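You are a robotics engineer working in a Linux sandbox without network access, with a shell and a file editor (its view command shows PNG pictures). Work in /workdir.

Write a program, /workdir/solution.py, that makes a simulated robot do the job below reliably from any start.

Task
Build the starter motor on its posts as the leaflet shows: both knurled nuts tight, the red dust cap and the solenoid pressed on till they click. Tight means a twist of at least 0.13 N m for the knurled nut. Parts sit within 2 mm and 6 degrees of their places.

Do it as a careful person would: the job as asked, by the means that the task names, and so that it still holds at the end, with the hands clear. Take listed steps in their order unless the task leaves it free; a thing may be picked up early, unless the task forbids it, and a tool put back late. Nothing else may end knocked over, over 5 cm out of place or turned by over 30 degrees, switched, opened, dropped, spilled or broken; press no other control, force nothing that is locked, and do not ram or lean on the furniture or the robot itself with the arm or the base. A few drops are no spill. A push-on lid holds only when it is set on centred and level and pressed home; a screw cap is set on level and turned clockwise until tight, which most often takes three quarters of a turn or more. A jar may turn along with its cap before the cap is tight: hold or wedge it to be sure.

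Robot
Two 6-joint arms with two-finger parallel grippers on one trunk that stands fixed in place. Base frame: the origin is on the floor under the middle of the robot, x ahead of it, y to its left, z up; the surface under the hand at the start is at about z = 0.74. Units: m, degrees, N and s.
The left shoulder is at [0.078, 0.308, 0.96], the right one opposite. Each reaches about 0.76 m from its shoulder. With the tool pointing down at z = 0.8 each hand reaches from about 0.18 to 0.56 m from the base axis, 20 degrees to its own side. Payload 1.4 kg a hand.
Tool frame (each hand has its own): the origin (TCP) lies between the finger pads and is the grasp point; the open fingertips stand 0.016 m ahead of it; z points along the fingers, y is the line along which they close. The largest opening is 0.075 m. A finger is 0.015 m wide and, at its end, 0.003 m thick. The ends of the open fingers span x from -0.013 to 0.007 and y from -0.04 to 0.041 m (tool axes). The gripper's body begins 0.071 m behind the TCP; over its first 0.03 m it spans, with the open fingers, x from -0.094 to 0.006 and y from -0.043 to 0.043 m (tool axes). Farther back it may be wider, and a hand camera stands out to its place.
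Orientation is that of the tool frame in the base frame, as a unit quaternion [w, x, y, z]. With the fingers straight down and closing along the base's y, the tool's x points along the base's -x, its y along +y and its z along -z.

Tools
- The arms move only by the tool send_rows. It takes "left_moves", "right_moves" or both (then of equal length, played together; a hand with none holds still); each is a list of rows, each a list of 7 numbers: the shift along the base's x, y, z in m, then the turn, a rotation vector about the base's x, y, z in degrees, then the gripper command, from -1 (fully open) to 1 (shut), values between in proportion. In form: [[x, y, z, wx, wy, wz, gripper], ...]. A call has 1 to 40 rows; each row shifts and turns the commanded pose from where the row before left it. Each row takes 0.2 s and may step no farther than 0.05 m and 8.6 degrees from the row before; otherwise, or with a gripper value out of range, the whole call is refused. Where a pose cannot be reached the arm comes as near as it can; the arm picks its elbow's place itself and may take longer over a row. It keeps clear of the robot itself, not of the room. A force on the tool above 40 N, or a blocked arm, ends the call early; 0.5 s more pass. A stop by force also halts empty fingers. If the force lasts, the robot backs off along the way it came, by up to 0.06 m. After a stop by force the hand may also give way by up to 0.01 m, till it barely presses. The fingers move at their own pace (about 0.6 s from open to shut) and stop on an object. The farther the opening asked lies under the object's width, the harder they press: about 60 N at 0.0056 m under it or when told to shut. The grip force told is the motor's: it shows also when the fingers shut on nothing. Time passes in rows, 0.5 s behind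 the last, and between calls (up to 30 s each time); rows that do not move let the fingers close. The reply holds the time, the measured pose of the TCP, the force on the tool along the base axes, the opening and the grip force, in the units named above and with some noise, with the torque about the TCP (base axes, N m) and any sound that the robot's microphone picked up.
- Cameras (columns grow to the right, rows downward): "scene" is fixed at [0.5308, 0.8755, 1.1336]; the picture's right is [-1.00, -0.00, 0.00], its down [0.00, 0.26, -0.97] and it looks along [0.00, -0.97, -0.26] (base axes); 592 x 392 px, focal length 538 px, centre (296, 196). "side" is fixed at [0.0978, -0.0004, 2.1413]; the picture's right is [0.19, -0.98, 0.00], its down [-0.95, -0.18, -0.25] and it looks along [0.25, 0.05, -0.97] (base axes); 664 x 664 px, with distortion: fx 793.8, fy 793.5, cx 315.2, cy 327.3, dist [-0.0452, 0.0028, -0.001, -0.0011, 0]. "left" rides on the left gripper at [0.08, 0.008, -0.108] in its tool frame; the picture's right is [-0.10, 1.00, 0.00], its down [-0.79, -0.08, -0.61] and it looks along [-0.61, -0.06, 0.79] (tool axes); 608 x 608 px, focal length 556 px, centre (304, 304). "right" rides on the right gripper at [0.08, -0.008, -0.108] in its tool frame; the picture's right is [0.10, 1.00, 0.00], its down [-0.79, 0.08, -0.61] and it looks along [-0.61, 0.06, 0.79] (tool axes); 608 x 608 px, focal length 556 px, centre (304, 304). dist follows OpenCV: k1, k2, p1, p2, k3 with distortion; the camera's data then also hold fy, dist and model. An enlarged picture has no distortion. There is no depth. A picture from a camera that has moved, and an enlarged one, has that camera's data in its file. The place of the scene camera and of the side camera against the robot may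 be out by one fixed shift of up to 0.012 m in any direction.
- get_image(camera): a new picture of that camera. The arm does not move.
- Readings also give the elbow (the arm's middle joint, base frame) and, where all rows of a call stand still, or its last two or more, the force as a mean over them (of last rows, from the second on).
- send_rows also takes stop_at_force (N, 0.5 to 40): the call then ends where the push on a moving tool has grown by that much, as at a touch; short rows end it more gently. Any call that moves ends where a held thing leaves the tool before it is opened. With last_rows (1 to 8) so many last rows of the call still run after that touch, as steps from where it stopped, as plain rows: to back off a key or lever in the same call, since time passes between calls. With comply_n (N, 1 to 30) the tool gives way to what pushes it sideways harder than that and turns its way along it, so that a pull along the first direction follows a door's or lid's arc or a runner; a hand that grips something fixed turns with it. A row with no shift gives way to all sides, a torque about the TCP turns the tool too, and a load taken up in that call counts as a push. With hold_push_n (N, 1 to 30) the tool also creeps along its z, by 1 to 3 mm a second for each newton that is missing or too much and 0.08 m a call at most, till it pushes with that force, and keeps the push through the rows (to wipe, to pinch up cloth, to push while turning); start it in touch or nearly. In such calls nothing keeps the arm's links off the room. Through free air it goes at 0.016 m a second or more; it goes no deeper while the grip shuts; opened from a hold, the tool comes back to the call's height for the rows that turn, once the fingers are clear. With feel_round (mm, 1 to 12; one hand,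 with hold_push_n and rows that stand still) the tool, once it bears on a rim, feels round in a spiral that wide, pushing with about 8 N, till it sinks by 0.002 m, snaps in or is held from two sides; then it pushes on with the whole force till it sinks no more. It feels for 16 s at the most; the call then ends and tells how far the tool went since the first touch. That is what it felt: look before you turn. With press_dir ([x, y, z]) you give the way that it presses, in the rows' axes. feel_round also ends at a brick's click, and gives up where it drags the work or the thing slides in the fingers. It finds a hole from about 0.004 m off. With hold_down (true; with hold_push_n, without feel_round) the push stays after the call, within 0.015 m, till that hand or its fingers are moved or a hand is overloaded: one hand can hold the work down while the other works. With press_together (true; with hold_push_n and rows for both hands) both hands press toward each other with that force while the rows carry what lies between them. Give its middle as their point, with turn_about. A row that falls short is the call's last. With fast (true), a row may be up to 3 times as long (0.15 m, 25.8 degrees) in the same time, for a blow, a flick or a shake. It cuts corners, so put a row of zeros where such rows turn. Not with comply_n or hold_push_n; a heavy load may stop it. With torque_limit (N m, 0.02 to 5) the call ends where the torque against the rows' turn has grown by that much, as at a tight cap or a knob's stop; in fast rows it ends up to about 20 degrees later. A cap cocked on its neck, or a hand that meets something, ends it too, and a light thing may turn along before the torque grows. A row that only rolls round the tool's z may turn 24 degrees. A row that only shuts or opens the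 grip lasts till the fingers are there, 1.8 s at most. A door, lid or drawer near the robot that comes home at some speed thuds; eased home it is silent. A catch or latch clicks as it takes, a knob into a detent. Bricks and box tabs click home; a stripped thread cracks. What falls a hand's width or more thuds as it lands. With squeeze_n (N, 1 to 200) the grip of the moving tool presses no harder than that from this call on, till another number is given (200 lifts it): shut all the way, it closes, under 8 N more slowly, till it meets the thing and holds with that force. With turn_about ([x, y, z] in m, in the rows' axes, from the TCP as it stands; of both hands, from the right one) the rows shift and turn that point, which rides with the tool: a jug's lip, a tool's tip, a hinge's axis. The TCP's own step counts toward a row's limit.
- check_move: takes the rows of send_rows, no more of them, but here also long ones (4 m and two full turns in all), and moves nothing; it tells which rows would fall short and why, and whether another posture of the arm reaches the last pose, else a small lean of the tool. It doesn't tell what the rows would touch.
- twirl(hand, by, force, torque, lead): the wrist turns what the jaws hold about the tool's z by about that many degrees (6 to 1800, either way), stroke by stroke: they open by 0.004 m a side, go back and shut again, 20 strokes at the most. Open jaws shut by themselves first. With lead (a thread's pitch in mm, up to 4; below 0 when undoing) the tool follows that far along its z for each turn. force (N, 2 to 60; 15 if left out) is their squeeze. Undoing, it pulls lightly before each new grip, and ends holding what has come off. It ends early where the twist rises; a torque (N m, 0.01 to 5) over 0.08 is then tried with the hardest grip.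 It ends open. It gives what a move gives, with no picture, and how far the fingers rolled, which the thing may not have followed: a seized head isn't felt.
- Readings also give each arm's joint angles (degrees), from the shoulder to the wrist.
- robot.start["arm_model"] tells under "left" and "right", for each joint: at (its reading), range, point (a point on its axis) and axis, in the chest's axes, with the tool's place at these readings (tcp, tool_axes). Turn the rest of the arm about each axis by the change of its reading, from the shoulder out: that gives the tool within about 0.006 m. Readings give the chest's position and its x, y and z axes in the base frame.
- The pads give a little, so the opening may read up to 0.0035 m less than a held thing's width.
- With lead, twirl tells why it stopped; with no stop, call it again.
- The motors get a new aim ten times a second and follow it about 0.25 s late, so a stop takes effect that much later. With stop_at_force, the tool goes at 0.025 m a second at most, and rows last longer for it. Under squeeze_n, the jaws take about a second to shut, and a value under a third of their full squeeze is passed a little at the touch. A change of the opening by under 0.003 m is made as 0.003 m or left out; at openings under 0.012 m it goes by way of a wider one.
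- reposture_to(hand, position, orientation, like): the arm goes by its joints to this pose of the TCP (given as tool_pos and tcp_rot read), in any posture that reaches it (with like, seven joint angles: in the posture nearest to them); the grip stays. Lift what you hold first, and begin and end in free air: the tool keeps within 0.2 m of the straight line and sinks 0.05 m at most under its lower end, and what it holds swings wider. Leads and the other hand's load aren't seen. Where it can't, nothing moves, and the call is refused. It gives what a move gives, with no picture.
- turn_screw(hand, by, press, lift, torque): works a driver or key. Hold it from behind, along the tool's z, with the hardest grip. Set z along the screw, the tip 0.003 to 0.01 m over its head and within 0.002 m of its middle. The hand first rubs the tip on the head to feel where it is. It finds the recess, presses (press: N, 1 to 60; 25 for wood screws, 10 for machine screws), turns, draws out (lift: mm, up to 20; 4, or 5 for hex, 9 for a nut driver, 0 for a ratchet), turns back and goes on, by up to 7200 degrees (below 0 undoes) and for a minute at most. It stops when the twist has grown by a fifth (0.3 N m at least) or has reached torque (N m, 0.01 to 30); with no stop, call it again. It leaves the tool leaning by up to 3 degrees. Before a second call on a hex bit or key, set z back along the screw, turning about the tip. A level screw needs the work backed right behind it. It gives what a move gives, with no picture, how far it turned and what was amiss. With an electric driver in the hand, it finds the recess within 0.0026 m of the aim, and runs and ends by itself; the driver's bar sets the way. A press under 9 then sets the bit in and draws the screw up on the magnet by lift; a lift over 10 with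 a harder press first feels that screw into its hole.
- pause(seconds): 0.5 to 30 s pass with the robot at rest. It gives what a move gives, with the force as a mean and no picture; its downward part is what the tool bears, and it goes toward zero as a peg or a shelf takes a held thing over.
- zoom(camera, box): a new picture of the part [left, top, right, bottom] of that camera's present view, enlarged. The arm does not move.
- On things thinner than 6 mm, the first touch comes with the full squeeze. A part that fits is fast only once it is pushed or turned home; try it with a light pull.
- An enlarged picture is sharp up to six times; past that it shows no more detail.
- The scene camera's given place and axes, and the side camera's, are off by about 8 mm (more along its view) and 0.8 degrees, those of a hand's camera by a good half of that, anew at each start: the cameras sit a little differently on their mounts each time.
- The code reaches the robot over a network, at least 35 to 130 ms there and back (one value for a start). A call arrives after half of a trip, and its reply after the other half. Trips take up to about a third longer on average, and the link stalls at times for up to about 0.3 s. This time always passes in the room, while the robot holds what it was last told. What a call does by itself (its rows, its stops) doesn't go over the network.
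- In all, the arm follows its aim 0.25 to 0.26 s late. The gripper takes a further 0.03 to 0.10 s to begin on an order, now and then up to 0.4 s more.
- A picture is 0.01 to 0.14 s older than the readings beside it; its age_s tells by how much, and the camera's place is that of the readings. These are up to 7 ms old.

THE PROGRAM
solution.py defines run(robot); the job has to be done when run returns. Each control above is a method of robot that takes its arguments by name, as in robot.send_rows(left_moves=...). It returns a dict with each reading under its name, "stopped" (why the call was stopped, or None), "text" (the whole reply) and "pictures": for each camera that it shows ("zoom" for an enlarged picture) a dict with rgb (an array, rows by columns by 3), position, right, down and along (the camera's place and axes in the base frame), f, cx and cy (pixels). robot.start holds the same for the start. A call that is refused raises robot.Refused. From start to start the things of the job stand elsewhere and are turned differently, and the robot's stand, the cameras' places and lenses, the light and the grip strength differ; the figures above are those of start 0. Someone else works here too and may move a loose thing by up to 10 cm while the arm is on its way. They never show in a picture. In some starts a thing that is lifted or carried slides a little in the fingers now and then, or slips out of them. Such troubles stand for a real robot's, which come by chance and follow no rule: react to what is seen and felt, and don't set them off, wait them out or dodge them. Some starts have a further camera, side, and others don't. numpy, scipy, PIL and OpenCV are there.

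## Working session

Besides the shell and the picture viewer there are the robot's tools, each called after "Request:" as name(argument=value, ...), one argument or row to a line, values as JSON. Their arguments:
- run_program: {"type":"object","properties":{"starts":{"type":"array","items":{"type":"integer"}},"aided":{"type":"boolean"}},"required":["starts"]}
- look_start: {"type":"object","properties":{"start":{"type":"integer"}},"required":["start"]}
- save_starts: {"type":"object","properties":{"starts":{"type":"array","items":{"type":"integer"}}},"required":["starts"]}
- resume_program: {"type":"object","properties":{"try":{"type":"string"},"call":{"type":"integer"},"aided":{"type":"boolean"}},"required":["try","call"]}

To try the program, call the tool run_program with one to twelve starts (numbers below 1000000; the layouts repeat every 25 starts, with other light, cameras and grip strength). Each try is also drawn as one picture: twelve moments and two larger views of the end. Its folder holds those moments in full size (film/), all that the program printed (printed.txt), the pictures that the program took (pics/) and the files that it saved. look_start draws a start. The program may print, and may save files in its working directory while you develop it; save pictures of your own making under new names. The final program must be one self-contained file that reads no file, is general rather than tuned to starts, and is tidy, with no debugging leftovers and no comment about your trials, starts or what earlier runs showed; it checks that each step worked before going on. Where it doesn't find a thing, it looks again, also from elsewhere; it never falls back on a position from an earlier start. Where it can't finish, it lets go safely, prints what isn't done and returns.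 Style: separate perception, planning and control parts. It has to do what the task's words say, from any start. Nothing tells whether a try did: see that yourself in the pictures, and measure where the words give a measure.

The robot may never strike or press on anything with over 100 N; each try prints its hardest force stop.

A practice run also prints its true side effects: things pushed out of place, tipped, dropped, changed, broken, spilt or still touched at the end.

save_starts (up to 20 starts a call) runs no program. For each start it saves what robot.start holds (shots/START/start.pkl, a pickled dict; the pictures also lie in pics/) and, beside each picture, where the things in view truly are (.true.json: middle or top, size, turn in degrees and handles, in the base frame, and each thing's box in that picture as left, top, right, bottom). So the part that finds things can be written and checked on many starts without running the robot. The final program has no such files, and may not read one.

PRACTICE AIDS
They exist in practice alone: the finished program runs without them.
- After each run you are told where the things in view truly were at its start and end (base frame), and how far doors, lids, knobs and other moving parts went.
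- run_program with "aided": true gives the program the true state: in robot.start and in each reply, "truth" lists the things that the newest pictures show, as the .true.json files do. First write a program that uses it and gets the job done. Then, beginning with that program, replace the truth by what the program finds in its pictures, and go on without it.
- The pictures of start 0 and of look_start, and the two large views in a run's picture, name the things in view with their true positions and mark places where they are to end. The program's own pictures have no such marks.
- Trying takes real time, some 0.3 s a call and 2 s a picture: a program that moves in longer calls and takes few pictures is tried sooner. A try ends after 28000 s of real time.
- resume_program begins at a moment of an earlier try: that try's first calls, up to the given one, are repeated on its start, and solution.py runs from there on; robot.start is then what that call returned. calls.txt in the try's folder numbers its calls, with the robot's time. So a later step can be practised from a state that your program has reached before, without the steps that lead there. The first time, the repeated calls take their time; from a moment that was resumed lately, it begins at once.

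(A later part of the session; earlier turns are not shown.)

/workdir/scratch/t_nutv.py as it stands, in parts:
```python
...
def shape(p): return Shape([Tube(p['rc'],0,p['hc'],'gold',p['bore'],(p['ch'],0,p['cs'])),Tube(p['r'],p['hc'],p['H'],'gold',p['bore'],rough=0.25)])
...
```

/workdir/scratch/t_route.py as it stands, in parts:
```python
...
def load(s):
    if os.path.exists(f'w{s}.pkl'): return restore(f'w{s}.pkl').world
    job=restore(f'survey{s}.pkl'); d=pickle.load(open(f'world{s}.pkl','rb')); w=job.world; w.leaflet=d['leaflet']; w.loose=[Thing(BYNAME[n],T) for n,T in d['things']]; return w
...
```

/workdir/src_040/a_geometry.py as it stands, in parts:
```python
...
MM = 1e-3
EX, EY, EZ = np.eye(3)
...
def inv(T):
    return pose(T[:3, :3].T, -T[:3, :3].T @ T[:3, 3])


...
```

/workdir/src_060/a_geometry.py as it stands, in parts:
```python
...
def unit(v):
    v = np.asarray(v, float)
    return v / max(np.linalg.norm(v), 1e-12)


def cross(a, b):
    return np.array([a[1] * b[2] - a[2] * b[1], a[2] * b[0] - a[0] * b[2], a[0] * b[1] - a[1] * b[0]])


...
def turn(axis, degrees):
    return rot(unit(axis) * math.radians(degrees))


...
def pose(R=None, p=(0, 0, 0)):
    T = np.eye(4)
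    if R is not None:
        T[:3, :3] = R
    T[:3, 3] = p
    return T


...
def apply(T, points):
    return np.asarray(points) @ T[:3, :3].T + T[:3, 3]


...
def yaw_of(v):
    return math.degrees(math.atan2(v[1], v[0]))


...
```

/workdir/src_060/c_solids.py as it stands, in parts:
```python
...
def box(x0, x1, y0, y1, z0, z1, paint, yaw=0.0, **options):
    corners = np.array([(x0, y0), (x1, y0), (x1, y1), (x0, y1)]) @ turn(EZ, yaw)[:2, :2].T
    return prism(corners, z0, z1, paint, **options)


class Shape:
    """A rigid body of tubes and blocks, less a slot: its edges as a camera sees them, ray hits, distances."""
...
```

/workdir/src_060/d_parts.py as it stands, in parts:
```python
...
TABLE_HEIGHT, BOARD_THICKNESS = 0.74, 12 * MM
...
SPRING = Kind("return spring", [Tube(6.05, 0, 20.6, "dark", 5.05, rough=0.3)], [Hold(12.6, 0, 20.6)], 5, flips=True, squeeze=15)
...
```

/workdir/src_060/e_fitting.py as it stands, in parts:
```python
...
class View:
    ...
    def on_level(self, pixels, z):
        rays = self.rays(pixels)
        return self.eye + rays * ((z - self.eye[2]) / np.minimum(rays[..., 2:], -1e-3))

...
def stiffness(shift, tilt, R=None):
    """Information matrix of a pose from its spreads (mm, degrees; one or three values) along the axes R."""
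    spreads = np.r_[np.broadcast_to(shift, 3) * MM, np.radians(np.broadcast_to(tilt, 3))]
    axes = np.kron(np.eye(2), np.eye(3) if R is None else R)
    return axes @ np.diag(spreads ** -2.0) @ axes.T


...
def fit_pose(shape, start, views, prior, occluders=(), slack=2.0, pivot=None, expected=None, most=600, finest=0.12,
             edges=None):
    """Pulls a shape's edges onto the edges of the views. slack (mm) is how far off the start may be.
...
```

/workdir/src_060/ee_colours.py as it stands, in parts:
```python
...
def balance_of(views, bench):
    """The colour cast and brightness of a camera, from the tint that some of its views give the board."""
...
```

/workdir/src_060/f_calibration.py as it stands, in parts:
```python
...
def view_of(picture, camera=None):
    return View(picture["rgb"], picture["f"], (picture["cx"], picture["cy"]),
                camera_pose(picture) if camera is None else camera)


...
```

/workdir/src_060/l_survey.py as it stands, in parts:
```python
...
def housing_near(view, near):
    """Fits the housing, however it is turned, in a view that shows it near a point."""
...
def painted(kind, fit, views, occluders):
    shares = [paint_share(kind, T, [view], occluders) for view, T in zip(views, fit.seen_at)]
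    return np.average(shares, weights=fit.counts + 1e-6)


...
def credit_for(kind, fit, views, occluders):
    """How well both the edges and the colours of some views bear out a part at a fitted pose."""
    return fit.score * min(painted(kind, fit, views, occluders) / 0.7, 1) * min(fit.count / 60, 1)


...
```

```bash
cd /workdir && cat src/e_fitting.py; sed -n 1,120p src/k_sight.py
```

```text
from d_parts import *

EDGE_BIAS = 0.08 * MM


class View:
    """A picture with its camera's pose (x right, y down, z ahead)."""

    def __init__(self, rgb, f, centre, camera):
        self.rgb, self.f, self.centre, self.camera = rgb, f, np.array(centre, float), camera
        self.size = np.array(rgb.shape[1::-1])
        self.doubt, self.doubt_point, self.hands, self.balance = np.zeros((6, 6)), np.zeros(3), [], None
        self.paint_maps = {}

    @property
    def eye(self):
        return self.camera[:3, 3]

    def project(self, points):
        local = (np.asarray(points) - self.eye) @ self.camera[:3, :3]
        return local[..., :2] / np.maximum(local[..., 2:], 1e-3) * self.f + self.centre

    def rays(self, pixels):
        flat = (np.asarray(pixels, float) - self.centre) / self.f
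        return np.concatenate([flat, np.ones_like(flat[..., :1])], -1) @ self.camera[:3, :3].T

    def on_level(self, pixels, z):
        rays = self.rays(pixels)
        return self.eye + rays * ((z - self.eye[2]) / np.minimum(rays[..., 2:], -1e-3))

    def pixel_size(self, point):
        return max((point - self.eye) @ self.camera[:3, 2], 0.02) / self.f

    def shows(self, pixels, border=3):
        return ((pixels > border) & (pixels < self.size - border)).all(-1)

    @functools.lru_cache(20)
    def gradients(self, level):
        """Colour gradients of the picture shrunk by 2**level, in 256ths of its noise floor."""
        image = np.log(self.rgb.astype(np.float32) + 30)
        if level:
            image = cv2.resize(image, None, fx=0.5 ** level, fy=0.5 ** level, interpolation=cv2.INTER_AREA)
        image = cv2.GaussianBlur(image, (0, 0), 0.7 if level else 0.9)
        gx, gy = cv2.Scharr(image, -1, 1, 0) / 32, cv2.Scharr(image, -1, 0, 1) / 32
        floor = np.clip(3.0 * np.median(np.sqrt((gx[::3, ::3] ** 2 + gy[::3, ::3] ** 2).sum(2))), 0.016, 0.04)
        return (np.dstack([gx, gy]) * np.float32(256 / floor)).astype(np.int16)

    def find_edges(self, pixels, normals, spread):
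        """Offsets (pixels) along the normals to the likeliest edges near by, and how distinct those are (0 to 1)."""
        level = int(np.clip(math.log2(max(np.median(spread), 1) / 1.6), 0, 3))
        scale = 2 ** level
        reach = int(min(3 * np.max(spread) / scale + 2, 24))
        steps = np.arange(-reach, reach + 1, dtype=np.float32)
        spots = ((pixels / scale - 0.5)[:, None] + normals[:, None] * steps[:, None]).astype(np.float32)
        g = cv2.remap(self.gradients(level), spots[..., 0], spots[..., 1], cv2.INTER_LINEAR) / np.float32(256)
        nx, ny = (normals[:, None, k:k + 1].astype(np.float32) for k in (0, 1))
        across = ((g[..., :3] * nx + g[..., 3:] * ny) ** 2).sum(2)
        aligned = across / ((g ** 2).sum(2) + 1e-6)
        g = np.sqrt(across)
        before, here, after = g[:, :-2], g[:, 1:-1], g[:, 2:]
        offsets = (steps[1:-1] + 0.5 * (after - before) / np.maximum(2 * here - before - after, 1e-6)) * scale
        distinct = (across / (across + 1) * aligned ** 3)[:, 1:-1] * ((here >= before) & (here > after))
        merit = distinct * np.sqrt(here) / (1 + (offsets / spread[:, None]) ** 2 / 2) ** 2
        rows, best = np.arange(len(pixels)), merit.argmax(1)
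        found = distinct[rows, best]
        return np.where(found > 0, offsets[rows, best], 0.0), found


def seen_edges(shape, T, view, occluders=(), most=600):
    """The edge points of a shape at pose T that a view shows, in the shape's frame."""
    edges = shape.outline(apply(inv(T), view.eye), most)
    points = apply(T, edges[0])
    keep = view.shows(view.project(points)) & ((points - view.eye) @ view.camera[:3, 2] > 0.03)
    keep[keep] = ~hidden(view.eye, points[keep], [*occluders, *view.hands])
    return [e[keep] for e in edges]


def project_edges(view, T, points, tangents):
    """World points, their pixels, the edges' normals in the picture, and pixels moved along those per metre."""
    world = apply(T, points)
    R = view.camera[:3, :3]
    local, along = (world - view.eye) @ R, tangents @ T[:3, :3].T @ R
    flat = local[:, :2] / local[:, 2:]
    direction = along[:, :2] - flat * along[:, 2:]
    normals = direction[:, ::-1] * [1, -1] / (np.linalg.norm(direction, axis=1, keepdims=True) + 1e-9)
    rates = np.c_[normals, -(normals * flat).sum(1)] * (view.f / local[:, 2:]) @ R.T
    return world, flat * view.f + view.centre, normals, rates


def stiffness(shift, tilt, R=None):
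    """Information matrix of a pose from its spreads (mm, degrees; one or three values) along the axes R."""
    spreads = np.r_[np.broadcast_to(shift, 3) * MM, np.radians(np.broadcast_to(tilt, 3))]
    axes = np.kron(np.eye(2), np.eye(3) if R is None else R)
    return axes @ np.diag(spreads ** -2.0) @ axes.T


def carried(offset):
    """Turns a small motion (shift, turn) about one point into the same motion about the point offset from it."""
    M = np.eye(6)
    M[:3, 3:] = np.cross(offset, np.eye(3))
    return M


def nudged(T, motion, point):
    return shifted(turned_about(T, rot(motion[3:]), point), motion[:3])


def motion_between(A, B, point):
    """The small motion about a point that takes pose A to pose B."""
    M = B @ inv(A)
    return np.r_[apply(M, point) - point, rotvec(M[:3, :3])]


class Fit:
    """A fitted pose, the share of its edges that each view bears out, and its information about a point."""

    def __init__(self, T, scores, counts, information, point, seen_at):
        self.T, self.scores, self.counts = T, np.array(scores), np.array(counts)
        self.information, self.point, self.seen_at = information, point, seen_at
        self.count = self.counts.sum()
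        self.score = self.scores @ self.counts / max(self.count, 1)

    def covariance(self, point):
        M = carried(point - self.point)
        return M @ np.linalg.inv(self.information) @ M.T


def view_doubt(view, shape, point):
    """Covariance of where a view puts a shape that no number of edges makes smaller."""
    ray = point - view.eye
    M = carried(point - view.doubt_point)
    doubt = M @ view.doubt @ M.T + np.diag([EDGE_BIAS ** 2] * 3 + [(EDGE_BIAS / shape.radius) ** 2] * 3)
    doubt[:3, :3] += np.outer(ray, ray) * (1.5 * EDGE_BIAS / shape.radius) ** 2
    return doubt


def match_edges(view, T, edges, spread):
    """For each edge point: the picture's nearest edge, how distinct that is, the search width and a weight."""
    points, tangents, rough, contour = edges
    world, pixels, normals, _ = project_edges(view, T, points, tangents)
    size = view.pixel_size(world.mean(0))
    width = np.hypot(max(spread / size, 1.0), rough / size)
    offsets, distinct = view.find_edges(pixels, normals, width)
    return pixels + normals * offsets[:, None], distinct, width, np.where(contour, 1.0, 0.6)


def fit_pose(shape, start, views, prior, occluders=(), slack=2.0, pivot=None, expected=None, most=600, finest=0.12,
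             edges=None):
    """Pulls a shape's edges onto the edges of the views. slack (mm) is how far off the start may be.

    prior is the information matrix about the pose expected (the start if left out), for shifts of the pivot
    (in the shape's frame) and turns about it. Each view may see the shape a little off, as its doubt allows."""
    pivot = shape.middle if pivot is None else pivot
    expected = start if expected is None else expected
    T, information, offsets = start, prior, np.zeros((len(views), 6))
    scores, counts = np.zeros(len(views)), np.zeros(len(views))
    finest = max(finest * MM, min(view.pixel_size(apply(T, shape.middle)) for view in views))
    stages = max(int(math.log(finest / (slack * MM)) / math.log(0.62) + 0.6), 0)
    spreads = [slack * MM * 0.62 ** k for k in range(stages)] + [finest] * 2
    M = carried(T[:3, :3] @ (pivot - shape.middle))
    doubts = [M @ view_doubt(view, shape, apply(T, shape.middle)) @ M.T for view in views]
    given, edges = edges, [edges] * len(views)
    for stage, spread in enumerate(spreads):
        seen_at = [nudged(T, offset, apply(T, pivot)) for offset in offsets]
        if given is None and (stage % 3 == 0 or stage == len(spreads) - 1):
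            edges = [seen_edges(shape, at, view, occluders, most) for view, at in zip(views, seen_at)]
        matches = {k: match_edges(view, seen_at[k], edges[k], spread)
                   for k, view in enumerate(views) if len(edges[k][0]) > 3}
        for _ in range(2):
            centre = apply(T, pivot)
            information, pull = prior.copy(), -prior @ motion_between(expected, T, apply(expected, pivot))
            terms, scores[:], counts[:] = {}, 0, 0
            for k, (targets, distinct, width, weight) in matches.items():
                world, pixels, normals, rates = project_edges(views[k], nudged(T, offsets[k], centre), *edges[k][:2])
                residual = ((targets - pixels) * normals).sum(1)
                J = np.c_[rates, np.cross(world - centre, rates)]
                w = distinct * weight / (1 + (residual / width) ** 2) ** 1.5 / (2 * width) ** 2
                H = (J.T * w) @ J
                K = np.linalg.inv(np.eye(6) + H @ doubts[k])
                terms[k] = K @ H, K @ (J.T @ (w * residual) + H @ offsets[k])
                information, pull = information + terms[k][0], pull + terms[k][1]
                borne = np.minimum(distinct * 1.5, 1) / (1 + (residual / width / 1.5) ** 4)
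                scores[k], counts[k] = borne @ weight / weight.sum(), len(weight)
            step = np.linalg.solve(information, pull)
            T = nudged(T, step, centre)
            for k, (H, b) in terms.items():
                offsets[k] = doubts[k] @ (b - H @ step)
    centre = apply(T, pivot)
    return Fit(T, scores, counts, information, centre, [nudged(T, offset, centre) for offset in offsets])


@functools.lru_cache(16)
def orientation_maps(view, level):
    """For each of eight edge directions, how well each pixel of the shrunk picture shows an edge that way, in hundredths."""
    g = view.gradients(level) / np.float32(256)
    gx, gy = cv2.split(g[..., :3]), cv2.split(g[..., 3:])
    xx, xy, yy = (sum(a * b for a, b in zip(*pair)) for pair in ((gx, gx), (gx, gy), (gy, gy)))
    maps = []
    for a in np.arange(8) * np.pi / 8:
        across = xx * math.cos(a) ** 2 + xy * math.sin(2 * a) + yy * math.sin(a) ** 2
        maps.append(100 * across / (across + 3) * np.square(np.square(across / (xx + yy + 1e-6))))
    clutter = cv2.blur(sum(maps) / 8, (9, 9))
    return np.pad((np.array(maps) - clutter).round().astype(np.int8), ((0, 0), (128, 128), (128, 128)))


def slide_search(shape, T, view, reach, occluders=(), grain=0.7, most=150, edges=None):
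    """Slides a shape across the picture by up to reach (mm); gives the best match's merit and shift in pixels."""
    size = view.pixel_size(apply(T, shape.middle))
    level = int(np.clip(round(math.log2(grain * MM / size)), 0, 3))
    scale = 2 ** level
    points, tangents, _, contour = edges or seen_edges(shape, T, view, occluders, most)
    if len(points) < 8:
        return 0.0, np.zeros(2)
    _, pixels, normals, _ = project_edges(view, T, points, tangents)
    maps = orientation_maps(view, level)
    w = int(np.clip(reach * MM / size / scale, 1, 120))
    bins = np.round(np.arctan2(normals[:, 1], normals[:, 0]) * 8 / np.pi).astype(int) % 8
    spots = np.clip(pixels / scale, 0, view.size / scale - 1).astype(int) + 128
    total = np.zeros((2 * w + 1, 2 * w + 1), np.float32)
    for k, (u, v), outer in zip(bins.tolist(), spots.tolist(), contour.tolist()):
        patch = maps[k, v - w:v + w + 1, u - w:u + w + 1]
        total += patch * np.float32(0.01 if outer else 0.006)
    v, u = np.unravel_index(total.argmax(), total.shape)
    return total[v, u] / np.where(contour, 1.0, 0.6).sum(), np.array([u - w, v - w], float) * scale


def pose_merits(shape, poses, view, edges, grain):
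    """How well a view's edges bear out each of many poses near the one that the edge points were taken for."""
    points, tangents, _, contour = edges
    level = int(np.clip(round(math.log2(grain * MM / view.pixel_size(apply(poses[0], shape.middle)))), 0, 3))
    local = inv(view.camera) @ poses
    turned = local[:, :3, :3].transpose(0, 2, 1)
    points, tangents = points @ turned + local[:, None, :3, 3], tangents @ turned
    flat = points[..., :2] / np.maximum(points[..., 2:], 0.01)
    along = tangents[..., :2] - flat * tangents[..., 2:]
    bins = np.round(np.arctan2(-along[..., 0], along[..., 1]) * 8 / np.pi).astype(int) % 8
    spots = np.clip((flat * view.f + view.centre) / 2 ** level, -9, view.size / 2 ** level + 9).astype(int) + 128
    return orientation_maps(view, level)[bins, spots[..., 1], spots[..., 0]] @ np.where(contour, 0.01, 0.006)


def likeliest_poses(shape, poses, views, occluders, grain, count=3):
    """Those of many poses that some views bear out best, no two of them alike. The first pose is the expected one."""
    merits = np.zeros(len(poses))
    for view in views:
        edges = seen_edges(shape, poses[0], view, occluders, 120)
        if len(edges[0]):
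            merits += pose_merits(shape, poses, view, edges, grain)
    marks = poses[:, :3, :3] @ (shape.middle[:, None] + np.eye(3) * shape.radius / 2) + poses[:, :3, 3:]
    chosen = []
    for _ in range(count):
        chosen.append(merits.argmax())
        merits[np.linalg.norm(marks - marks[chosen[-1]], axis=1).max(1) < 3 * grain * MM] = -np.inf
    return poses[chosen]


def poses_near(T, point, shifts, turns):
    """A pose itself, and then that pose turned about a point and shifted in all the ways given."""
    turned = np.array([turned_about(T, R, point) for R in turns])
    poses = np.tile(turned, (len(shifts), 1, 1))
    poses[:, :3, 3] += np.repeat(shifts, len(turned), 0)
    return np.concatenate([T[None], poses])


def slid(T, view, shift, point, level=False):
    """The pose moved so that point goes by shift pixels: at the same depth, or with level at the same height."""
    pixel = view.project(point) + shift
    if level:
        return shifted(T, view.on_level(pixel, point[2]) - point)
    return shifted(T, view.eye + view.rays(pixel) * ((point - view.eye) @ view.camera[:3, 2]) - point)


def swung(T, view, shift, point):
    """The pose turned about the camera so that point goes by shift pixels."""
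    return turned_about(T, aligning(point - view.eye, view.rays(view.project(point) + shift)), view.eye)
from j_arms import *


def other(hand):
    return HANDS[1 - HANDS.index(hand)]


def is_seated(kind, T, seat):
    x, y, z, *_ = motion_between(seat, T, seat[:3, 3]) / MM
    if kind in (FRAME, BRUSH_PLATE) and abs(wrap(yaw_of(T[:3, 0]) - yaw_of(seat[:3, 0]), kind.period)) > 5.5:
        return False
    return math.hypot(x, y) < (6 if kind is PLANET else 2.3) and z < 1.7 and angle_between(T[:3, 2], EZ) < 4.5


def fit_part(kind, start, views, prior, occluders, slack, pivot=None, expected=None, most=600):
    """Fits a part that is seen from near by. However they are turned, a planet is fitted tooth for tooth, and the
    field frame by its label and its pole shoes."""
    pivot, expected = kind.shape.middle if pivot is None else pivot, start if expected is None else expected

    def refit(shape, T, motion):
        return fit_pose(shape, T @ motion, views, prior, occluders, 1.0, apply(inv(motion), pivot), expected @ motion, most)

    fit = fit_pose(kind.shape, start, views, prior, occluders, slack, pivot, expected, most)
    if kind is PLANET:
        motions = spins(np.arange(3) * TOOTH_PITCH / 3)
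        return max((refit(TOOTHED_PLANET, T, motion) for T in (fit.T, start) for motion in motions), key=lambda fit: fit.score)
    if kind is FRAME and fit.score > 0.4:
        by, flip, sure = label_turn(fit, views, occluders)
        if not sure and (gaps := gap_turn(fit, views, occluders)) is not None:
            by += wrap(gaps - by, 90)
        if by or flip:
            turned = refit(kind.shape, fit.T, pose(turn(EZ, by)) @ (end_for_end(kind) if flip else np.eye(4)))
            return turned if (turned.scores > fit.scores - 0.07).all() else fit
    return fit


def fit_housing(view, bench, reach):
    """Fits the housing in a view that shows it within some reach (mm) of a pose."""
    middle, starts = apply(bench, HOUSING.middle), []
    for roll, scale in itertools.product((-5, -2.5, 0, 2.5, 5), (0.9, 0.95, 1, 1.05, 1.1)) if reach > 15 else [(0, 1)]:
        T = shifted(turned_about(bench, turn(middle - view.eye, roll), middle), (middle - view.eye) * (scale - 1))
        merit, shift = slide_search(HOUSING, T, view, reach, grain=1.5, most=200)
        starts.append((merit, swung(T, view, shift, apply(T, HOUSING.middle))))
    starts.sort(key=lambda start: -start[0])
    fit = max((fit_pose(HOUSING, T, [view], stiffness(30, 6), slack=5) for _, T in starts[:3]), key=lambda fit: fit.score)
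    return fit_pose(HOUSING, fit.T, [view], stiffness(30, 6), slack=1, most=1200)


class Sight:
    """Takes pictures with the hands' cameras and measures in them."""

    def __init__(self, robot, rig, calibration, world):
        self.robot, self.rig, self.calibration, self.world = robot, rig, calibration, world
        self.lenses, self.balances = {hand: view_of(robot.start["pictures"][hand]) for hand in HANDS}, {}

    def would_show(self, hand, tool, width, thing):
        """The share of a loose part that a hand's camera would see from a pose."""
        lens = self.lenses[hand]
        view = View(lens.rgb, lens.f, lens.centre, tool @ self.calibration.mount(hand))
        points = apply(thing.T, thing.kind.shape.skin[::len(thing.kind.shape.skin) // 60 + 1])
        occluders = self.world.bodies(without=thing) + gripper_bodies(tool, width) + trunk_before(hand, view.eye)
        return (view.shows(view.project(points), 25) & ~hidden(view.eye, points, occluders)).mean()

    def picture(self, hand, around=None, radius=0.0):
        """A view from a hand's camera, enlarged to a radius round a point where that gains much."""
        camera = self.calibration.camera(self.rig.arms[hand].posture)
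        lens, picture = self.lenses[hand], None
        if around is not None:
            whole = View(lens.rgb, lens.f, lens.centre, camera)
            half = max(radius / whole.pixel_size(around), lens.size.min() / 8)
            if half < 0.36 * lens.size.min():
                middle = np.clip(whole.project(around), half, lens.size - half)
                picture = self.robot.zoom(camera=hand, box=np.r_[middle - half, middle + half].tolist())["pictures"]["zoom"]
        if picture is None:
            picture = self.robot.get_image(camera=hand)["pictures"][hand]
        view = view_of(picture, self.calibration.camera(self.rig.arms[hand].posture))
        view.posture, view.balance = self.rig.arms[hand].posture, self.balances.get(hand)
        view.doubt_point = view.eye + view.camera[:3, 2] * 0.15 if around is None else around
        view.doubt = self.calibration.doubt(view.posture, view.doubt_point)
        view.hands = self.hands(hand)
        return view

    def hands(self, hand):
        """The hands and the trunk, as far as they can hide things from the camera of one hand."""
        grippers = [body for side in (hand, other(hand)) for body in self.rig.bodies(side)[:3]]
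        eye = apply(self.rig.tool(hand), self.calibration.mount(hand)[:3, 3])
        return [*grippers, (CAMERA_BODY, self.rig.tool(other(hand))), *trunk_before(hand, eye)]

    def loads(self):
        return [body for hand in HANDS for body in self.rig.bodies(hand)[3:]]

    def learn_fingers(self, hand, view):
        camera = self.calibration.mount(hand)
        fit = fit_fingers(View(view.rgb, view.f, view.centre, camera), self.rig.arms[hand].width,
                          1 + 2.5 * self.calibration.mount_spread(hand))
        return fit.score > 0.7 and self.calibration.learn_mount(hand, camera, fit)

    def search_housing(self, view):
        """Finds the housing in a view though it may be far from where it is expected."""
        bench = self.calibration.bench()
        reach = 6 + 3 * math.sqrt(self.calibration.doubt(view.posture, apply(bench, HOUSING.middle)).diagonal()[:3].max()) / MM
        if reach < 80:
            return fit_housing(view, bench, reach)
        guesses = [bench] + [shifted(bench, heading(a) * 0.07) for a in range(0, 360, 60)]
        fit = max((fit_housing(view, guess, 80) for guess in guesses), key=lambda fit: fit.score * min(fit.count / 500, 1))
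        return max(fit, fit_housing(view, pose(turn(EZ, yaw_of(fit.T[:3, 0])), fit.T[:3, 3]), 20), key=lambda fit: fit.score)

    def learn_housing(self, view):
        """Calibrates with a view of the bare housing. Tells whether it showed the housing well."""
        self.place(view, sure=True)
        if len(seen_edges(HOUSING, self.calibration.bench(), view)[0]) < 250:
            return False
        fit = self.search_housing(view)
        note("housing", hand=view.posture.hand, fit=fit, moved=motion_between(self.calibration.bench(), fit.T, fit.point))
        return fit.score > 0.55 and fit.count > 250 and self.calibration.learn_bench(view, fit)

    def learn_board(self, view):
        """Calibrates with the edges of the board that a view shows: first those of its colour, then all."""
        self.place(view, sure=True)
        bench = self.calibration.bench()
```

```bash
cd /workdir && sed -n 120,175p src/k_sight.py; sed -n 1,56p src/g_world.py; sed -n 80,175p src/g_world.py; grep -n "^BOARD\|^HOLDERS\|^LEAFLET" -A2 src/*.py | cut -c1-220; grep -n "def hidden" -A16 src/*.py; grep -n "def view_of" -A10 src/*.py; head -12 scratch/t_route.py; cat scratch/t_f50.py | head -30; cat scratch/t_reg.py
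```

```text
        bench = self.calibration.bench()
        occluders = [(HOUSING, bench)]
        points = seen_edges(BOARD_TOP, bench, view, occluders)[0]
        if len(points) < 25:
            return False
        blue = cv2.resize(paint_map(view, "board") // 2 + 60, tuple(view.size.tolist()))
        coloured = View(np.dstack([blue] * 3), view.f, view.centre, view.camera)
        coloured.hands = view.hands
        fit = fit_pose(BOARD_TOP, bench, [coloured], stiffness(10, 1.5), occluders, 9, points.mean(0), finest=2)
        fit = fit_pose(BOARD_TOP, fit.T, [view], stiffness(30, 6), occluders, 1.5, points.mean(0))
        note("board", hand=view.posture.hand, fit=fit, moved=motion_between(bench, fit.T, fit.point))
        return fit.score > 0.6 and self.calibration.learn_bench(view, fit)

    def place(self, view, sure=False):
        """Gives a view, taken with the hand open, the pose that the calibration now makes of its posture."""
        view.camera = self.calibration.camera(view.posture)
        view.doubt_point = view.eye + view.camera[:3, 2] * 0.3
        view.doubt = np.zeros((6, 6)) if sure else self.calibration.doubt(view.posture, view.doubt_point)
        view.hands = gripper_bodies(self.calibration.tool(view.posture), FULL_OPENING) + view.hands[3:]

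    def anchor(self, view, without=None):
        """Corrects a view's pose, and with it its hand's, by where it shows the motor. Tells whether it could."""
        world, shape, arm = self.world, self.world.motor_shape(without), self.rig.arms[view.posture.hand]
        doubt, view.doubt = view.doubt, np.zeros((6, 6))
        pivot = apply(inv(world.bench), view.doubt_point)
        occluders = self.loads() + [thing.body for thing in world.loose] + world.fixtures
        unsure = [thing for thing in world.built if thing.kind in LOOSELY_SEATED] + [without] * bool(without)
        occluders += [(thing.kind.shape, world.bench @ thing.T) for thing in unsure]
        expected = inv(arm.fix) @ world.bench
        _, shift = slide_search(shape, expected, view, 5, occluders, grain=0.5, most=400)
        start = swung(expected, view, shift, view.doubt_point)
        fit = fit_pose(shape, start, [view], np.linalg.inv(4 * doubt), occluders, 1.5, pivot, world.bench, most=1200)
        view.anchored = fit.score > 0.52 and fit.count > 80
        view.doubt = fit.covariance(view.doubt_point) if view.anchored else doubt
        if view.anchored:
            arm.fix = world.bench @ inv(fit.T)
        view.camera, view.hands = arm.fix @ view.camera, self.hands(view.posture.hand)
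        view.anchor_score = fit.score
        return view.anchored

    def follow_motor(self, view):
        """Looks for the motor farther afield, in case the board has slid. Tells whether it was found."""
        world, shape, starts = self.world, self.world.motor_shape(), []
        for yaw in range(-12, 13, 3):
            T = world.bench @ pose(turn(EZ, yaw))
            merit, shift = slide_search(shape, T, view, 45, self.loads(), grain=1.0, most=300)
            starts.append((merit, slid(T, view, shift, view.doubt_point, level=True)))
        starts.sort(key=lambda start: -start[0])
        fit = max((fit_pose(shape, T, [view], stiffness((10, 10, 0.1), (0.05, 0.05, 4)), self.loads(), 4) for _, T in starts[:3]),
                  key=lambda fit: fit.score)
        note("motor", [view], [(shape, fit.seen_at)], fit=fit, moved=motion_between(world.bench, fit.T, world.bench[:3, 3]))
        found = fit.score > max(0.5, view.anchor_score + 0.15) and fit.count > 150
        if found:
            world.slide_board(pose(turn(EZ, yaw_of(fit.T[:3, 0])), [*fit.T[:2, 3], world.bench[2, 3]]))
        return found

from b_kinematics import *
from d_parts import *

ROOMY = 14 * MM
TABLE_ENDS = -0.635, 0.65
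LOOSELY_SEATED = (PINION, FORK, CARRIER, PLANET, ARMATURE, PLUNGER, SPRING)
MOUNT = Shape([box(20, 140, -420, 420, 790, 870, "black")]
              + [Tube(65, 870, 1010, "black", at=(60, k * 300)) for k in (-1, 1)])


class Thing:
    """A part, where it was last seen."""

    def __init__(self, kind, T, score=1.0):
        self.kind, self.T, self.score = kind, T, score

    @property
    def body(self):
        return self.kind.shape, self.T

    @property
    def middle(self):
        return apply(self.T, self.kind.shape.middle)


class World:
    """What is known of the work place, in the base frame."""

    def __init__(self, bench):
        self.bench = bench
        self.loose, self.built, self.unseen, self.failed_tools, self.doubted = [], [], [], [], []
        self.leaflet, self.table = None, None
        self._shape = [], HOUSING

    @property
    def fixtures(self):
        return [(HOLDERS, self.bench), (MOUNT, np.eye(4))] + [(LEAFLET, self.leaflet)] * (self.leaflet is not None) + self.unseen

    @property
    def board(self):
        return apply(self.bench, BOARD_MIDDLE)[:2]

    @property
    def board_top(self):
        return self.bench[2, 3] + BOARD_MIDDLE[2]

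    def on_board(self, points, beyond=0.0):
        return (np.abs((points[..., :2] - self.board) @ self.bench[:2, :2]) < BOARD_HALF + beyond).all(-1)

    def ground(self, points, beyond=0.0):
        return self.board_top - BOARD_THICKNESS * ~self.on_board(points, beyond)

    def on_motor(self, point):
        x, y, z = apply(inv(self.bench), point) / MM
        return abs(x) < 65 and -85 < y < 35 and z > 25


    def motor(self, without=None):
        return [(HOUSING, self.bench)] + [(thing.kind.shape, self.bench @ thing.T) for thing in self.built if thing is not without]

    def built_part(self, kind):
        return next(thing for thing in self.built if thing.kind is kind)

    def count_built(self, kind):
        return sum(thing.kind is kind for thing in self.built)

    def move_built(self, thing, T):
        """Gives a part of the motor a new pose in the bench frame. The carrier takes its planets along."""
        for rider in self.built:
            if thing.kind is CARRIER and rider.kind is PLANET:
                rider.T = T @ inv(thing.T) @ rider.T
        thing.T = T

    @property
    def carrier_turn(self):
        return yaw_of(self.built_part(CARRIER).T[:3, 0])

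    def turn_carrier(self, to):
        """Books the carrier and its planets as turned by an angle from their places."""
        for thing, step in zip(self.built, STEPS):
            if step.kind in (CARRIER, PLANET):
                thing.T = pose(turn(EZ, to)) @ seat_pose(step)

    def drift(self, step, height):
        """How far the base of a step has taken the step's axis sideways, at a height (mm)."""
        if step.base is None:
            return np.zeros(3)
        ideal = seat_pose(*steps_of(step.base))
        point = np.r_[step.seat[:2], height] * MM
        return self.bench[:3, :3] @ (apply(self.built_part(step.base).T @ inv(ideal), point) - point) * [1, 1, 0]

    def seat(self, step):
        return shifted(self.bench @ seat_pose(step), self.drift(step, step.seat[2]) * step.gates[-1].on_base)

    def leaning(self, step, seat):
        """A seat's pose, tipped as its step's part is when the hand brings it."""
        axis = cross(seat[:3, 3] - self.bench[:3, 3], EZ)
        return turned_about(seat, turn(axis, step.lean), seat[:3, 3]) if step.lean else seat

    def motor_shape(self, without=None):
        """The housing and what is built on it, less the parts that sit loosely, as one shape in the bench frame."""
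        firm = [thing for thing in self.built if thing.kind not in LOOSELY_SEATED and thing is not without]
        key = [thing.T.tobytes() for thing in firm]
        if self._shape[0] != key:
            solids = [solid.placed(upright(thing.T, thing.kind.shape.middle)) for thing in firm for solid in thing.kind.shape.solids]
            self._shape = key, Shape(HOUSING.solids + solids, slot=SLOT)
        return self._shape[1]

    def bodies(self, without=None):
        return self.motor(without) + [thing.body for thing in self.loose if thing is not without] + self.fixtures

    def obstacles(self, without=None):
        return Obstacles(self.bodies(without), self.board_top)


def box_distance(*sides):
    outside = np.sqrt(sum(np.maximum(side, 0) ** 2 for side in sides))
    return outside + np.minimum(functools.reduce(np.maximum, sides), 0)


def gripper_distance(points, shut, opened):
    """Distance of points (tool frame) from the gripper, with all that its fingers sweep between two openings."""
    x, y, z = points[..., 0] / MM, np.abs(points[..., 1]) / MM, points[..., 2] / MM
    front, back, thick = (np.interp(z, FINGER_SECTIONS[::-1, 0], FINGER_SECTIONS[::-1, k]) for k in (1, 2, 3))
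    inner, outer = shut / MM / 2 - y, y - opened / MM / 2
    finger = np.minimum(box_distance(np.maximum(x - front, 0.75 * (back - x)), np.maximum(inner, outer - thick), np.abs(z + 27.5) - 43.5),
                        box_distance(np.abs(x + 80) - 15, np.maximum(inner, outer - 23), np.abs(z + 63) - 8.5))
    body = box_distance(np.abs(x + 44) - 51, y - 46, np.abs(z + 82.5) - 17.5)
    motor = box_distance(np.hypot(x + 44, y) - 31, np.abs(z + 150) - 55)
    camera = np.minimum(box_distance(np.hypot(x - 87, z + 122) - 17, y - 22),
                        box_distance(np.abs(x - 30) - 50, y - 12, np.abs(z + 125) - 7))
    sway = 0.028 * np.clip(5 - z, 0, 150)
    return (np.minimum(np.minimum(finger, body), np.minimum(motor, camera)) - sway) * MM


def finger_rims():
    """Points along the edges of the end of a finger, its pad at y = 0."""
    z = np.array([16, 13.5, 11, 8, 5.5, 1, -4, -9, -14.5, -25, -36, -54.5, -71])
    front, back, thick = (np.interp(z, FINGER_SECTIONS[::-1, 0], FINGER_SECTIONS[::-1, k]) for k in (1, 2, 3))
    return np.vstack([np.c_[x, y, z] for x in (front, back) for y in (0 * z, thick)] + [[0, 0, 16], [0, 2.7, 16]]) * MM


FINGER_RIMS = finger_rims()
BODY_CORNERS = np.array([(x, k * y, z) for k in (-1, 0, 1) for x, y, z in (
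    (7, 46, -65), (-95, 46, -65), (-95, 46, -100), (89, 22, -105), (104, 22, -120), (85, 22, -139), (-44, 31, -200),
    (-75, 0, -200), (-13, 0, -200))]) * MM


def gripper_points(widths):
    """Corners and edges of the gripper at several openings, (n, m, 3)."""
    finger = FINGER_RIMS + np.multiply.outer(widths / 2, EY)[:, None]
    return np.concatenate([finger, finger * [1, -1, 1], np.broadcast_to(BODY_CORNERS, (len(widths), *BODY_CORNERS.shape))], 1)
src/d_parts.py:5:BOARD_HALF, BOARD_MIDDLE = np.array([0.15, 0.275]), np.array([24.7, -14.85, -0.8]) * MM
src/d_parts.py-6-STUD, SEAT, PIN_CIRCLE = 38.0, -58.0, 13.5
src/d_parts.py-7-FULL_OPENING = 75 * MM
--
src/d_parts.py:55:BOARD_TOP = Shape([box(-150, 150, -275, 275, -1.2, -1, "board").placed(pose(p=BOARD_MIDDLE))])
src/d_parts.py-56-
src/d_parts.py-57-# A place to grip: its width and extent along the part's axis (mm), where its middle lies in the tool's x and y
--
src/d_parts.py:142:HOLDERS = Shape([Tube(13.7, -0.8, top, "white", 5.5, (0, 0.5, 0, 0.8), at=at) for at, top in (((133.2, -80.3), 40.7), ((124.5, 120.1), 20.7))])
src/d_parts.py:143:LEAFLET = Shape([Block(*([(x + dx, y, z) for x, y, z in ((0, -210, 2), (0, 210, 2), (149, 210, 259), (149, -210, 259))]
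src/d_parts.py-144-                         for dx in (4, 0)), "white")])
src/d_parts.py-145-KINDS = (PINION, FORK, RING, CARRIER, PLANET, COVER, ARMATURE, FRAME, BRUSH_PLATE, BRACKET, CAP, NUT, PLUNGER, SPRING,
src/c_solids.py:288:def hidden(eye, points, bodies):
src/c_solids.py-289-    """Which points lie behind any of the bodies, each a (shape, pose)."""
src/c_solids.py-290-    mask = np.zeros(len(points), bool)
src/c_solids.py-291-    ray = points - eye
src/c_solids.py-292-    length = np.linalg.norm(ray, axis=1)
src/c_solids.py-293-    for shape, T in bodies:
src/c_solids.py-294-        middle = apply(T, shape.middle) - eye
src/c_solids.py-295-        along = np.clip(ray @ middle / length ** 2, 0, 1)
src/c_solids.py-296-        near = ~mask & (np.linalg.norm(ray * along[:, None] - middle, axis=1) < shape.radius)
src/c_solids.py-297-        if near.any():
src/c_solids.py-298-            back = inv(T)
src/c_solids.py-299-            mask[near] = np.isfinite(shape.cast(apply(back, eye), apply(back, points[near]))[0])
src/c_solids.py-300-    return mask
src/f_calibration.py:14:def view_of(picture, camera=None):
src/f_calibration.py-15-    return View(picture["rgb"], picture["f"], (picture["cx"], picture["cy"]),
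src/f_calibration.py-16-                camera_pose(picture) if camera is None else camera)
src/f_calibration.py-17-
src/f_calibration.py-18-
src/f_calibration.py-19-class Calibration:
src/f_calibration.py-20-    """Where the hands, their cameras and the bench truly are, learnt from pictures by a Kalman filter.
src/f_calibration.py-21-
src/f_calibration.py-22-    For each hand the state holds the joints' offsets (degrees), the play of the first joint (degrees), the error of the
src/f_calibration.py-23-    camera's mount and that of the arm's stand (mm, degrees); then come the bench's position (mm) and turn (degrees)."""
src/f_calibration.py-24-
"""plans all steps on surveyed worlds: t_route.py S[:kind] ..."""
import sys; sys.path.insert(0,'/workdir/dev')
import os; os.chdir('/workdir/scratch')
from devjob import *
def load(s):
    if os.path.exists(f'w{s}.pkl'): return restore(f'w{s}.pkl').world
    job=restore(f'survey{s}.pkl'); d=pickle.load(open(f'world{s}.pkl','rb')); w=job.world; w.leaflet=d['leaflet']; w.loose=[Thing(BYNAME[n],T) for n,T in d['things']]; return w
def upto(w,kind):
    for st in STEPS:
        if st.kind is kind: return st,next(t for t in w.loose if t.kind is kind)
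        w.loose.remove(next(t for t in w.loose if t.kind is st.kind)); w.built.append(Thing(st.kind,seat_pose(st)))
if __name__=='__main__':
from t_route import *
def prep(f):
    job=restore('/workdir/runs/'+f); V=job.saved['views']
    for v in V: v.hands=gripper_bodies(job.calibration.tool(v.posture),FULL_OPENING)+(trunk_before(v.posture.hand,v.eye) if "trunk_before" in globals() else [])
    devnote.HOOK[0]=lambda tag,**k: tag=='candidate' and print('  ',k['kind'],k['credit'],k['at'].round(),k['fit'].scores,k['fit'].T[:3,2])
    return job,job.world,V
if __name__=='__main__':
    job,w,V=prep('049_start71/find082.pkl')
    d=displaced_things(w,V); w.loose=[t for t in w.loose if t not in d]
    print(find_things(w,[PINION]+[t.kind for t in d],V,job.saved['area']),[(t.kind.name,t.middle/MM,t.score) for t in w.loose[-2:]])
    job,w,V=prep('049_start50/find075.pkl'); area=job.saved['area']
    masks=[open_map(v,[b for b in w.bodies() if b[0] is not LEAFLET]) for v in V]
    ev=Evidence(PINION,V,masks,area,w.board_top-BOARD_THICKNESS)
    ways=next(likely_places(w,PINION,ev,3))
    for R,m,me in ways[:30:2]: print(R[:,2],(m[me.argmax()]/MM).round(),me.max().round(2),len(m))
    near=best_views(PINION.shape,way_poses(PINION.shape,*ways[0][:2])[0],V,masks)
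    for T in likeliest_ways(PINION.shape,ways,near,w.bodies())[1]:
        f=fit_pose(PINION.shape,T,near,stiffness((4,4,1),(6,6,15)),w.bodies(),2.5,most=200); print(T[:3,2],f.T[:3,2],apply(f.T,PINION.shape.middle)/MM,f.scores,support(PINION,f,near,w.bodies()))
        for pivot in (20.95,24.25):
            f2=fit_pose(PINION.shape,f.T@pose(turn(EX,180),EZ*2*pivot*MM),near,stiffness((4,4,1),(6,6,15)),w.bodies(),1.5); print('     flipped',pivot,f2.scores,support(PINION,f2,near,w.bodies()),apply(f2.T,PINION.shape.middle)/MM)
from t_bal import *
import os
gain=float(os.environ.get('GAIN',0))
for f in sys.argv[1:]:
    job,w,V=prep(f); devnote.HOOK[0]=lambda *a,**k:None; t0=time.time()
    if gain:
        k=math.exp(gain-job.sight.balances['right'][2])
        for v in V:
            if v.posture.hand=='right' or os.environ.get('BOTH'): v.rgb=np.clip((v.rgb+12.)*k-12,0,255).astype(np.uint8); v.__dict__.pop('store',None); v.__init__(v.rgb,v.f,v.centre,v.camera) if 0 else None
    list(rebalance(job,V)); old=w.leaflet; w.leaflet=find_leaflet(V,w); area=w.table=find_table(V,w); kinds=list(job.saved.get('kinds',[s.kind for s in STEPS])); w.loose=[]
    out='%s leaflet %s table %s'%(f[:12],((w.leaflet[:2,3]-old[:2,3])/MM).round(),((area[0,0]-job.saved['area'][0,0])/MM).round())
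    kinds,h=find_things(w,kinds,V,area,1); d=[t for t in w.loose if not is_certain(t,0.62,V,w)]
    out+=' | missing %s doubt %s'%([k.name for k in kinds],[(t.kind.name,round(float(t.score),2)) for t in d])
    if kinds: kinds,h=find_things(w,kinds,V,area,2); out+=' then %s'%[k.name for k in kinds]
    s0='/workdir/runs/'+f.split('/')[0]+'/s0.pkl'
    if os.path.exists(s0):
        ref=restore(s0).world.loose; devnote.HOOK[0]=lambda *a,**k:None
        out+=' | differ %s'%[(t.kind.name,(t.middle/MM).round(),round(float(t.score),2)) for t in w.loose if not any(r.kind is t.kind and np.linalg.norm(r.middle-t.middle)<5*MM and abs(abs(r.T[2,2])-abs(t.T[2,2]))<0.2 for r in ref)]
    else: out+='\n'+listing(w)
    print(out,'%.0fs'%(time.time()-t0),flush=True)
```

```bash
cd /workdir && grep -n "BOARD_THICKNESS" src/d_parts.py | head -2; grep -n "def measure_thing" -A22 src/k_sight.py; cat > scratch/t_130.py <<'E'
from t_route import *
import json
from PIL import Image
devnote.HOOK[0]=lambda *a,**k:None
P='/workdir/runs/061_start130/pics/'
def lv(n):
    j=json.load(open(P+n+'.json')); j['rgb']=np.array(Image.open(P+n+'.png').convert('RGB'))
    for k in ('position','right','down','along'): j[k]=np.array(j[k])
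    return view_of(j)
vs=[lv(n) for n in ('013_right','016_right','018_right')]
bs=[]
for v in vs:
    f=housing_near(v,np.array([0.44,0.02,0.75])); bs.append(balance_of([v],f.T)); print(f.score,f.T[:3,3],bs[-1])
bal=np.median(bs,0)
s=1/0.62
cases={'1139_zoom':((208,198),(0,150),(376,183)),'1160_zoom':((1322-1131,172),(1151-1131,377),(1422-1131,0)),'1162_zoom':((192,548-377),(27,377),(303,0)),
 '1170_zoom':((565-377,569-377),(527-377,0),(655-377,377)),'1172_zoom':((940-754,562-377),(795-754,377),(377,70))}
for n,(c,a,b) in cases.items():
    v=lv(n); v.balance=bal
    mid=v.on_level(np.array(c)*s,0.746); A,B=(v.on_level(np.array(p)*s,0.74+BOARD_THICKNESS) for p in (a,b))
    d=unit(B-A); d*=np.sign(d[1]); R=np.c_[np.cross(d,EZ),d,EZ]
    board=(Shape([box(-300,0,-300,300,-BOARD_THICKNESS/MM,0,'board')]),pose(R,A))
    for occ in ([],[board]):
        fits=[fit_pose(SPRING.shape,pose(Rr:=turn(EZ,y)@turn(EY,90),mid-Rr@SPRING.shape.middle),[v],stiffness((4,4,1),(3,3,15)),occ,2.5) for y in range(0,180,15)]
        f=max(fits,key=lambda f:f.score)
        print(n,bool(occ),'score %.2f n %d paint %.2f credit %.2f'%(f.score,f.count,painted(SPRING,f,[v],occ),credit_for(SPRING,f,[v],occ)),round(yaw_of(f.T[:3,2])),(apply(inv(board[1]),apply(f.T,SPRING.shape.middle))/MM).round(1))
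E
cd scratch && timeout 200 python3 t_130.py
```

```text
4:TABLE_HEIGHT, BOARD_THICKNESS = 0.74, 12 * MM
261:    def measure_thing(self, thing, view, reach):
262-        """Measures a loose part that may be off by reach (mm), as it lies on the ground."""
263-        shape = thing.kind.shape
264-        occluders = self.loads() + self.world.bodies(without=thing)
265-        _, shift = slide_search(shape, thing.T, view, reach, occluders, grain=0.5, most=300)
266-        start = swung(thing.T, view, shift, thing.middle)
267-        prior = stiffness((4, 4, 0.7), (3, 3, 6))
268-        return fit_part(thing.kind, start, [view], prior, occluders, 2.5, expected=thing.T, most=900)
0.6770597572335454 [ 0.42 -0.    0.75] [-0.06 -0.07  4.86]
0.7711032909449522 [0.42 0.   0.74] [-0.05 -0.07  4.88]
0.6940409971614268 [0.42 0.   0.74] [-0.06 -0.06  4.91]
1139_zoom False score 0.46 n 112 paint 0.57 credit 0.38 4 [12.7 33.5 -6.6]
1139_zoom True score 0.78 n 49 paint 0.76 credit 0.64 1 [11.9 33.6 -6.6]
1160_zoom False score 0.36 n 112 paint 0.59 credit 0.30 -3 [12.3 92.9 -6.2]
1160_zoom True score 0.59 n 61 paint 0.72 credit 0.59 -3 [12.3 92.9 -6.2]
1162_zoom False score 0.36 n 112 paint 0.60 credit 0.31 -3 [ 9.8 91.5 -6.1]
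1162_zoom True score 0.80 n 37 paint 0.81 credit 0.50 -2 [ 9.6 91.6 -6.1]
1170_zoom False score 0.61 n 64 paint 0.65 credit 0.56 170 [ 13.  114.7  -5.7]
1170_zoom True score 0.78 n 79 paint 0.64 credit 0.72 -3 [ 12.3 114.7  -5.6]
1172_zoom False score 0.67 n 62 paint 0.61 credit 0.58 5 [  9.4 -94.6  -6. ]
1172_zoom True score 0.60 n 78 paint 0.62 credit 0.53 5 [ 11.4 -94.9  -5.9]
```

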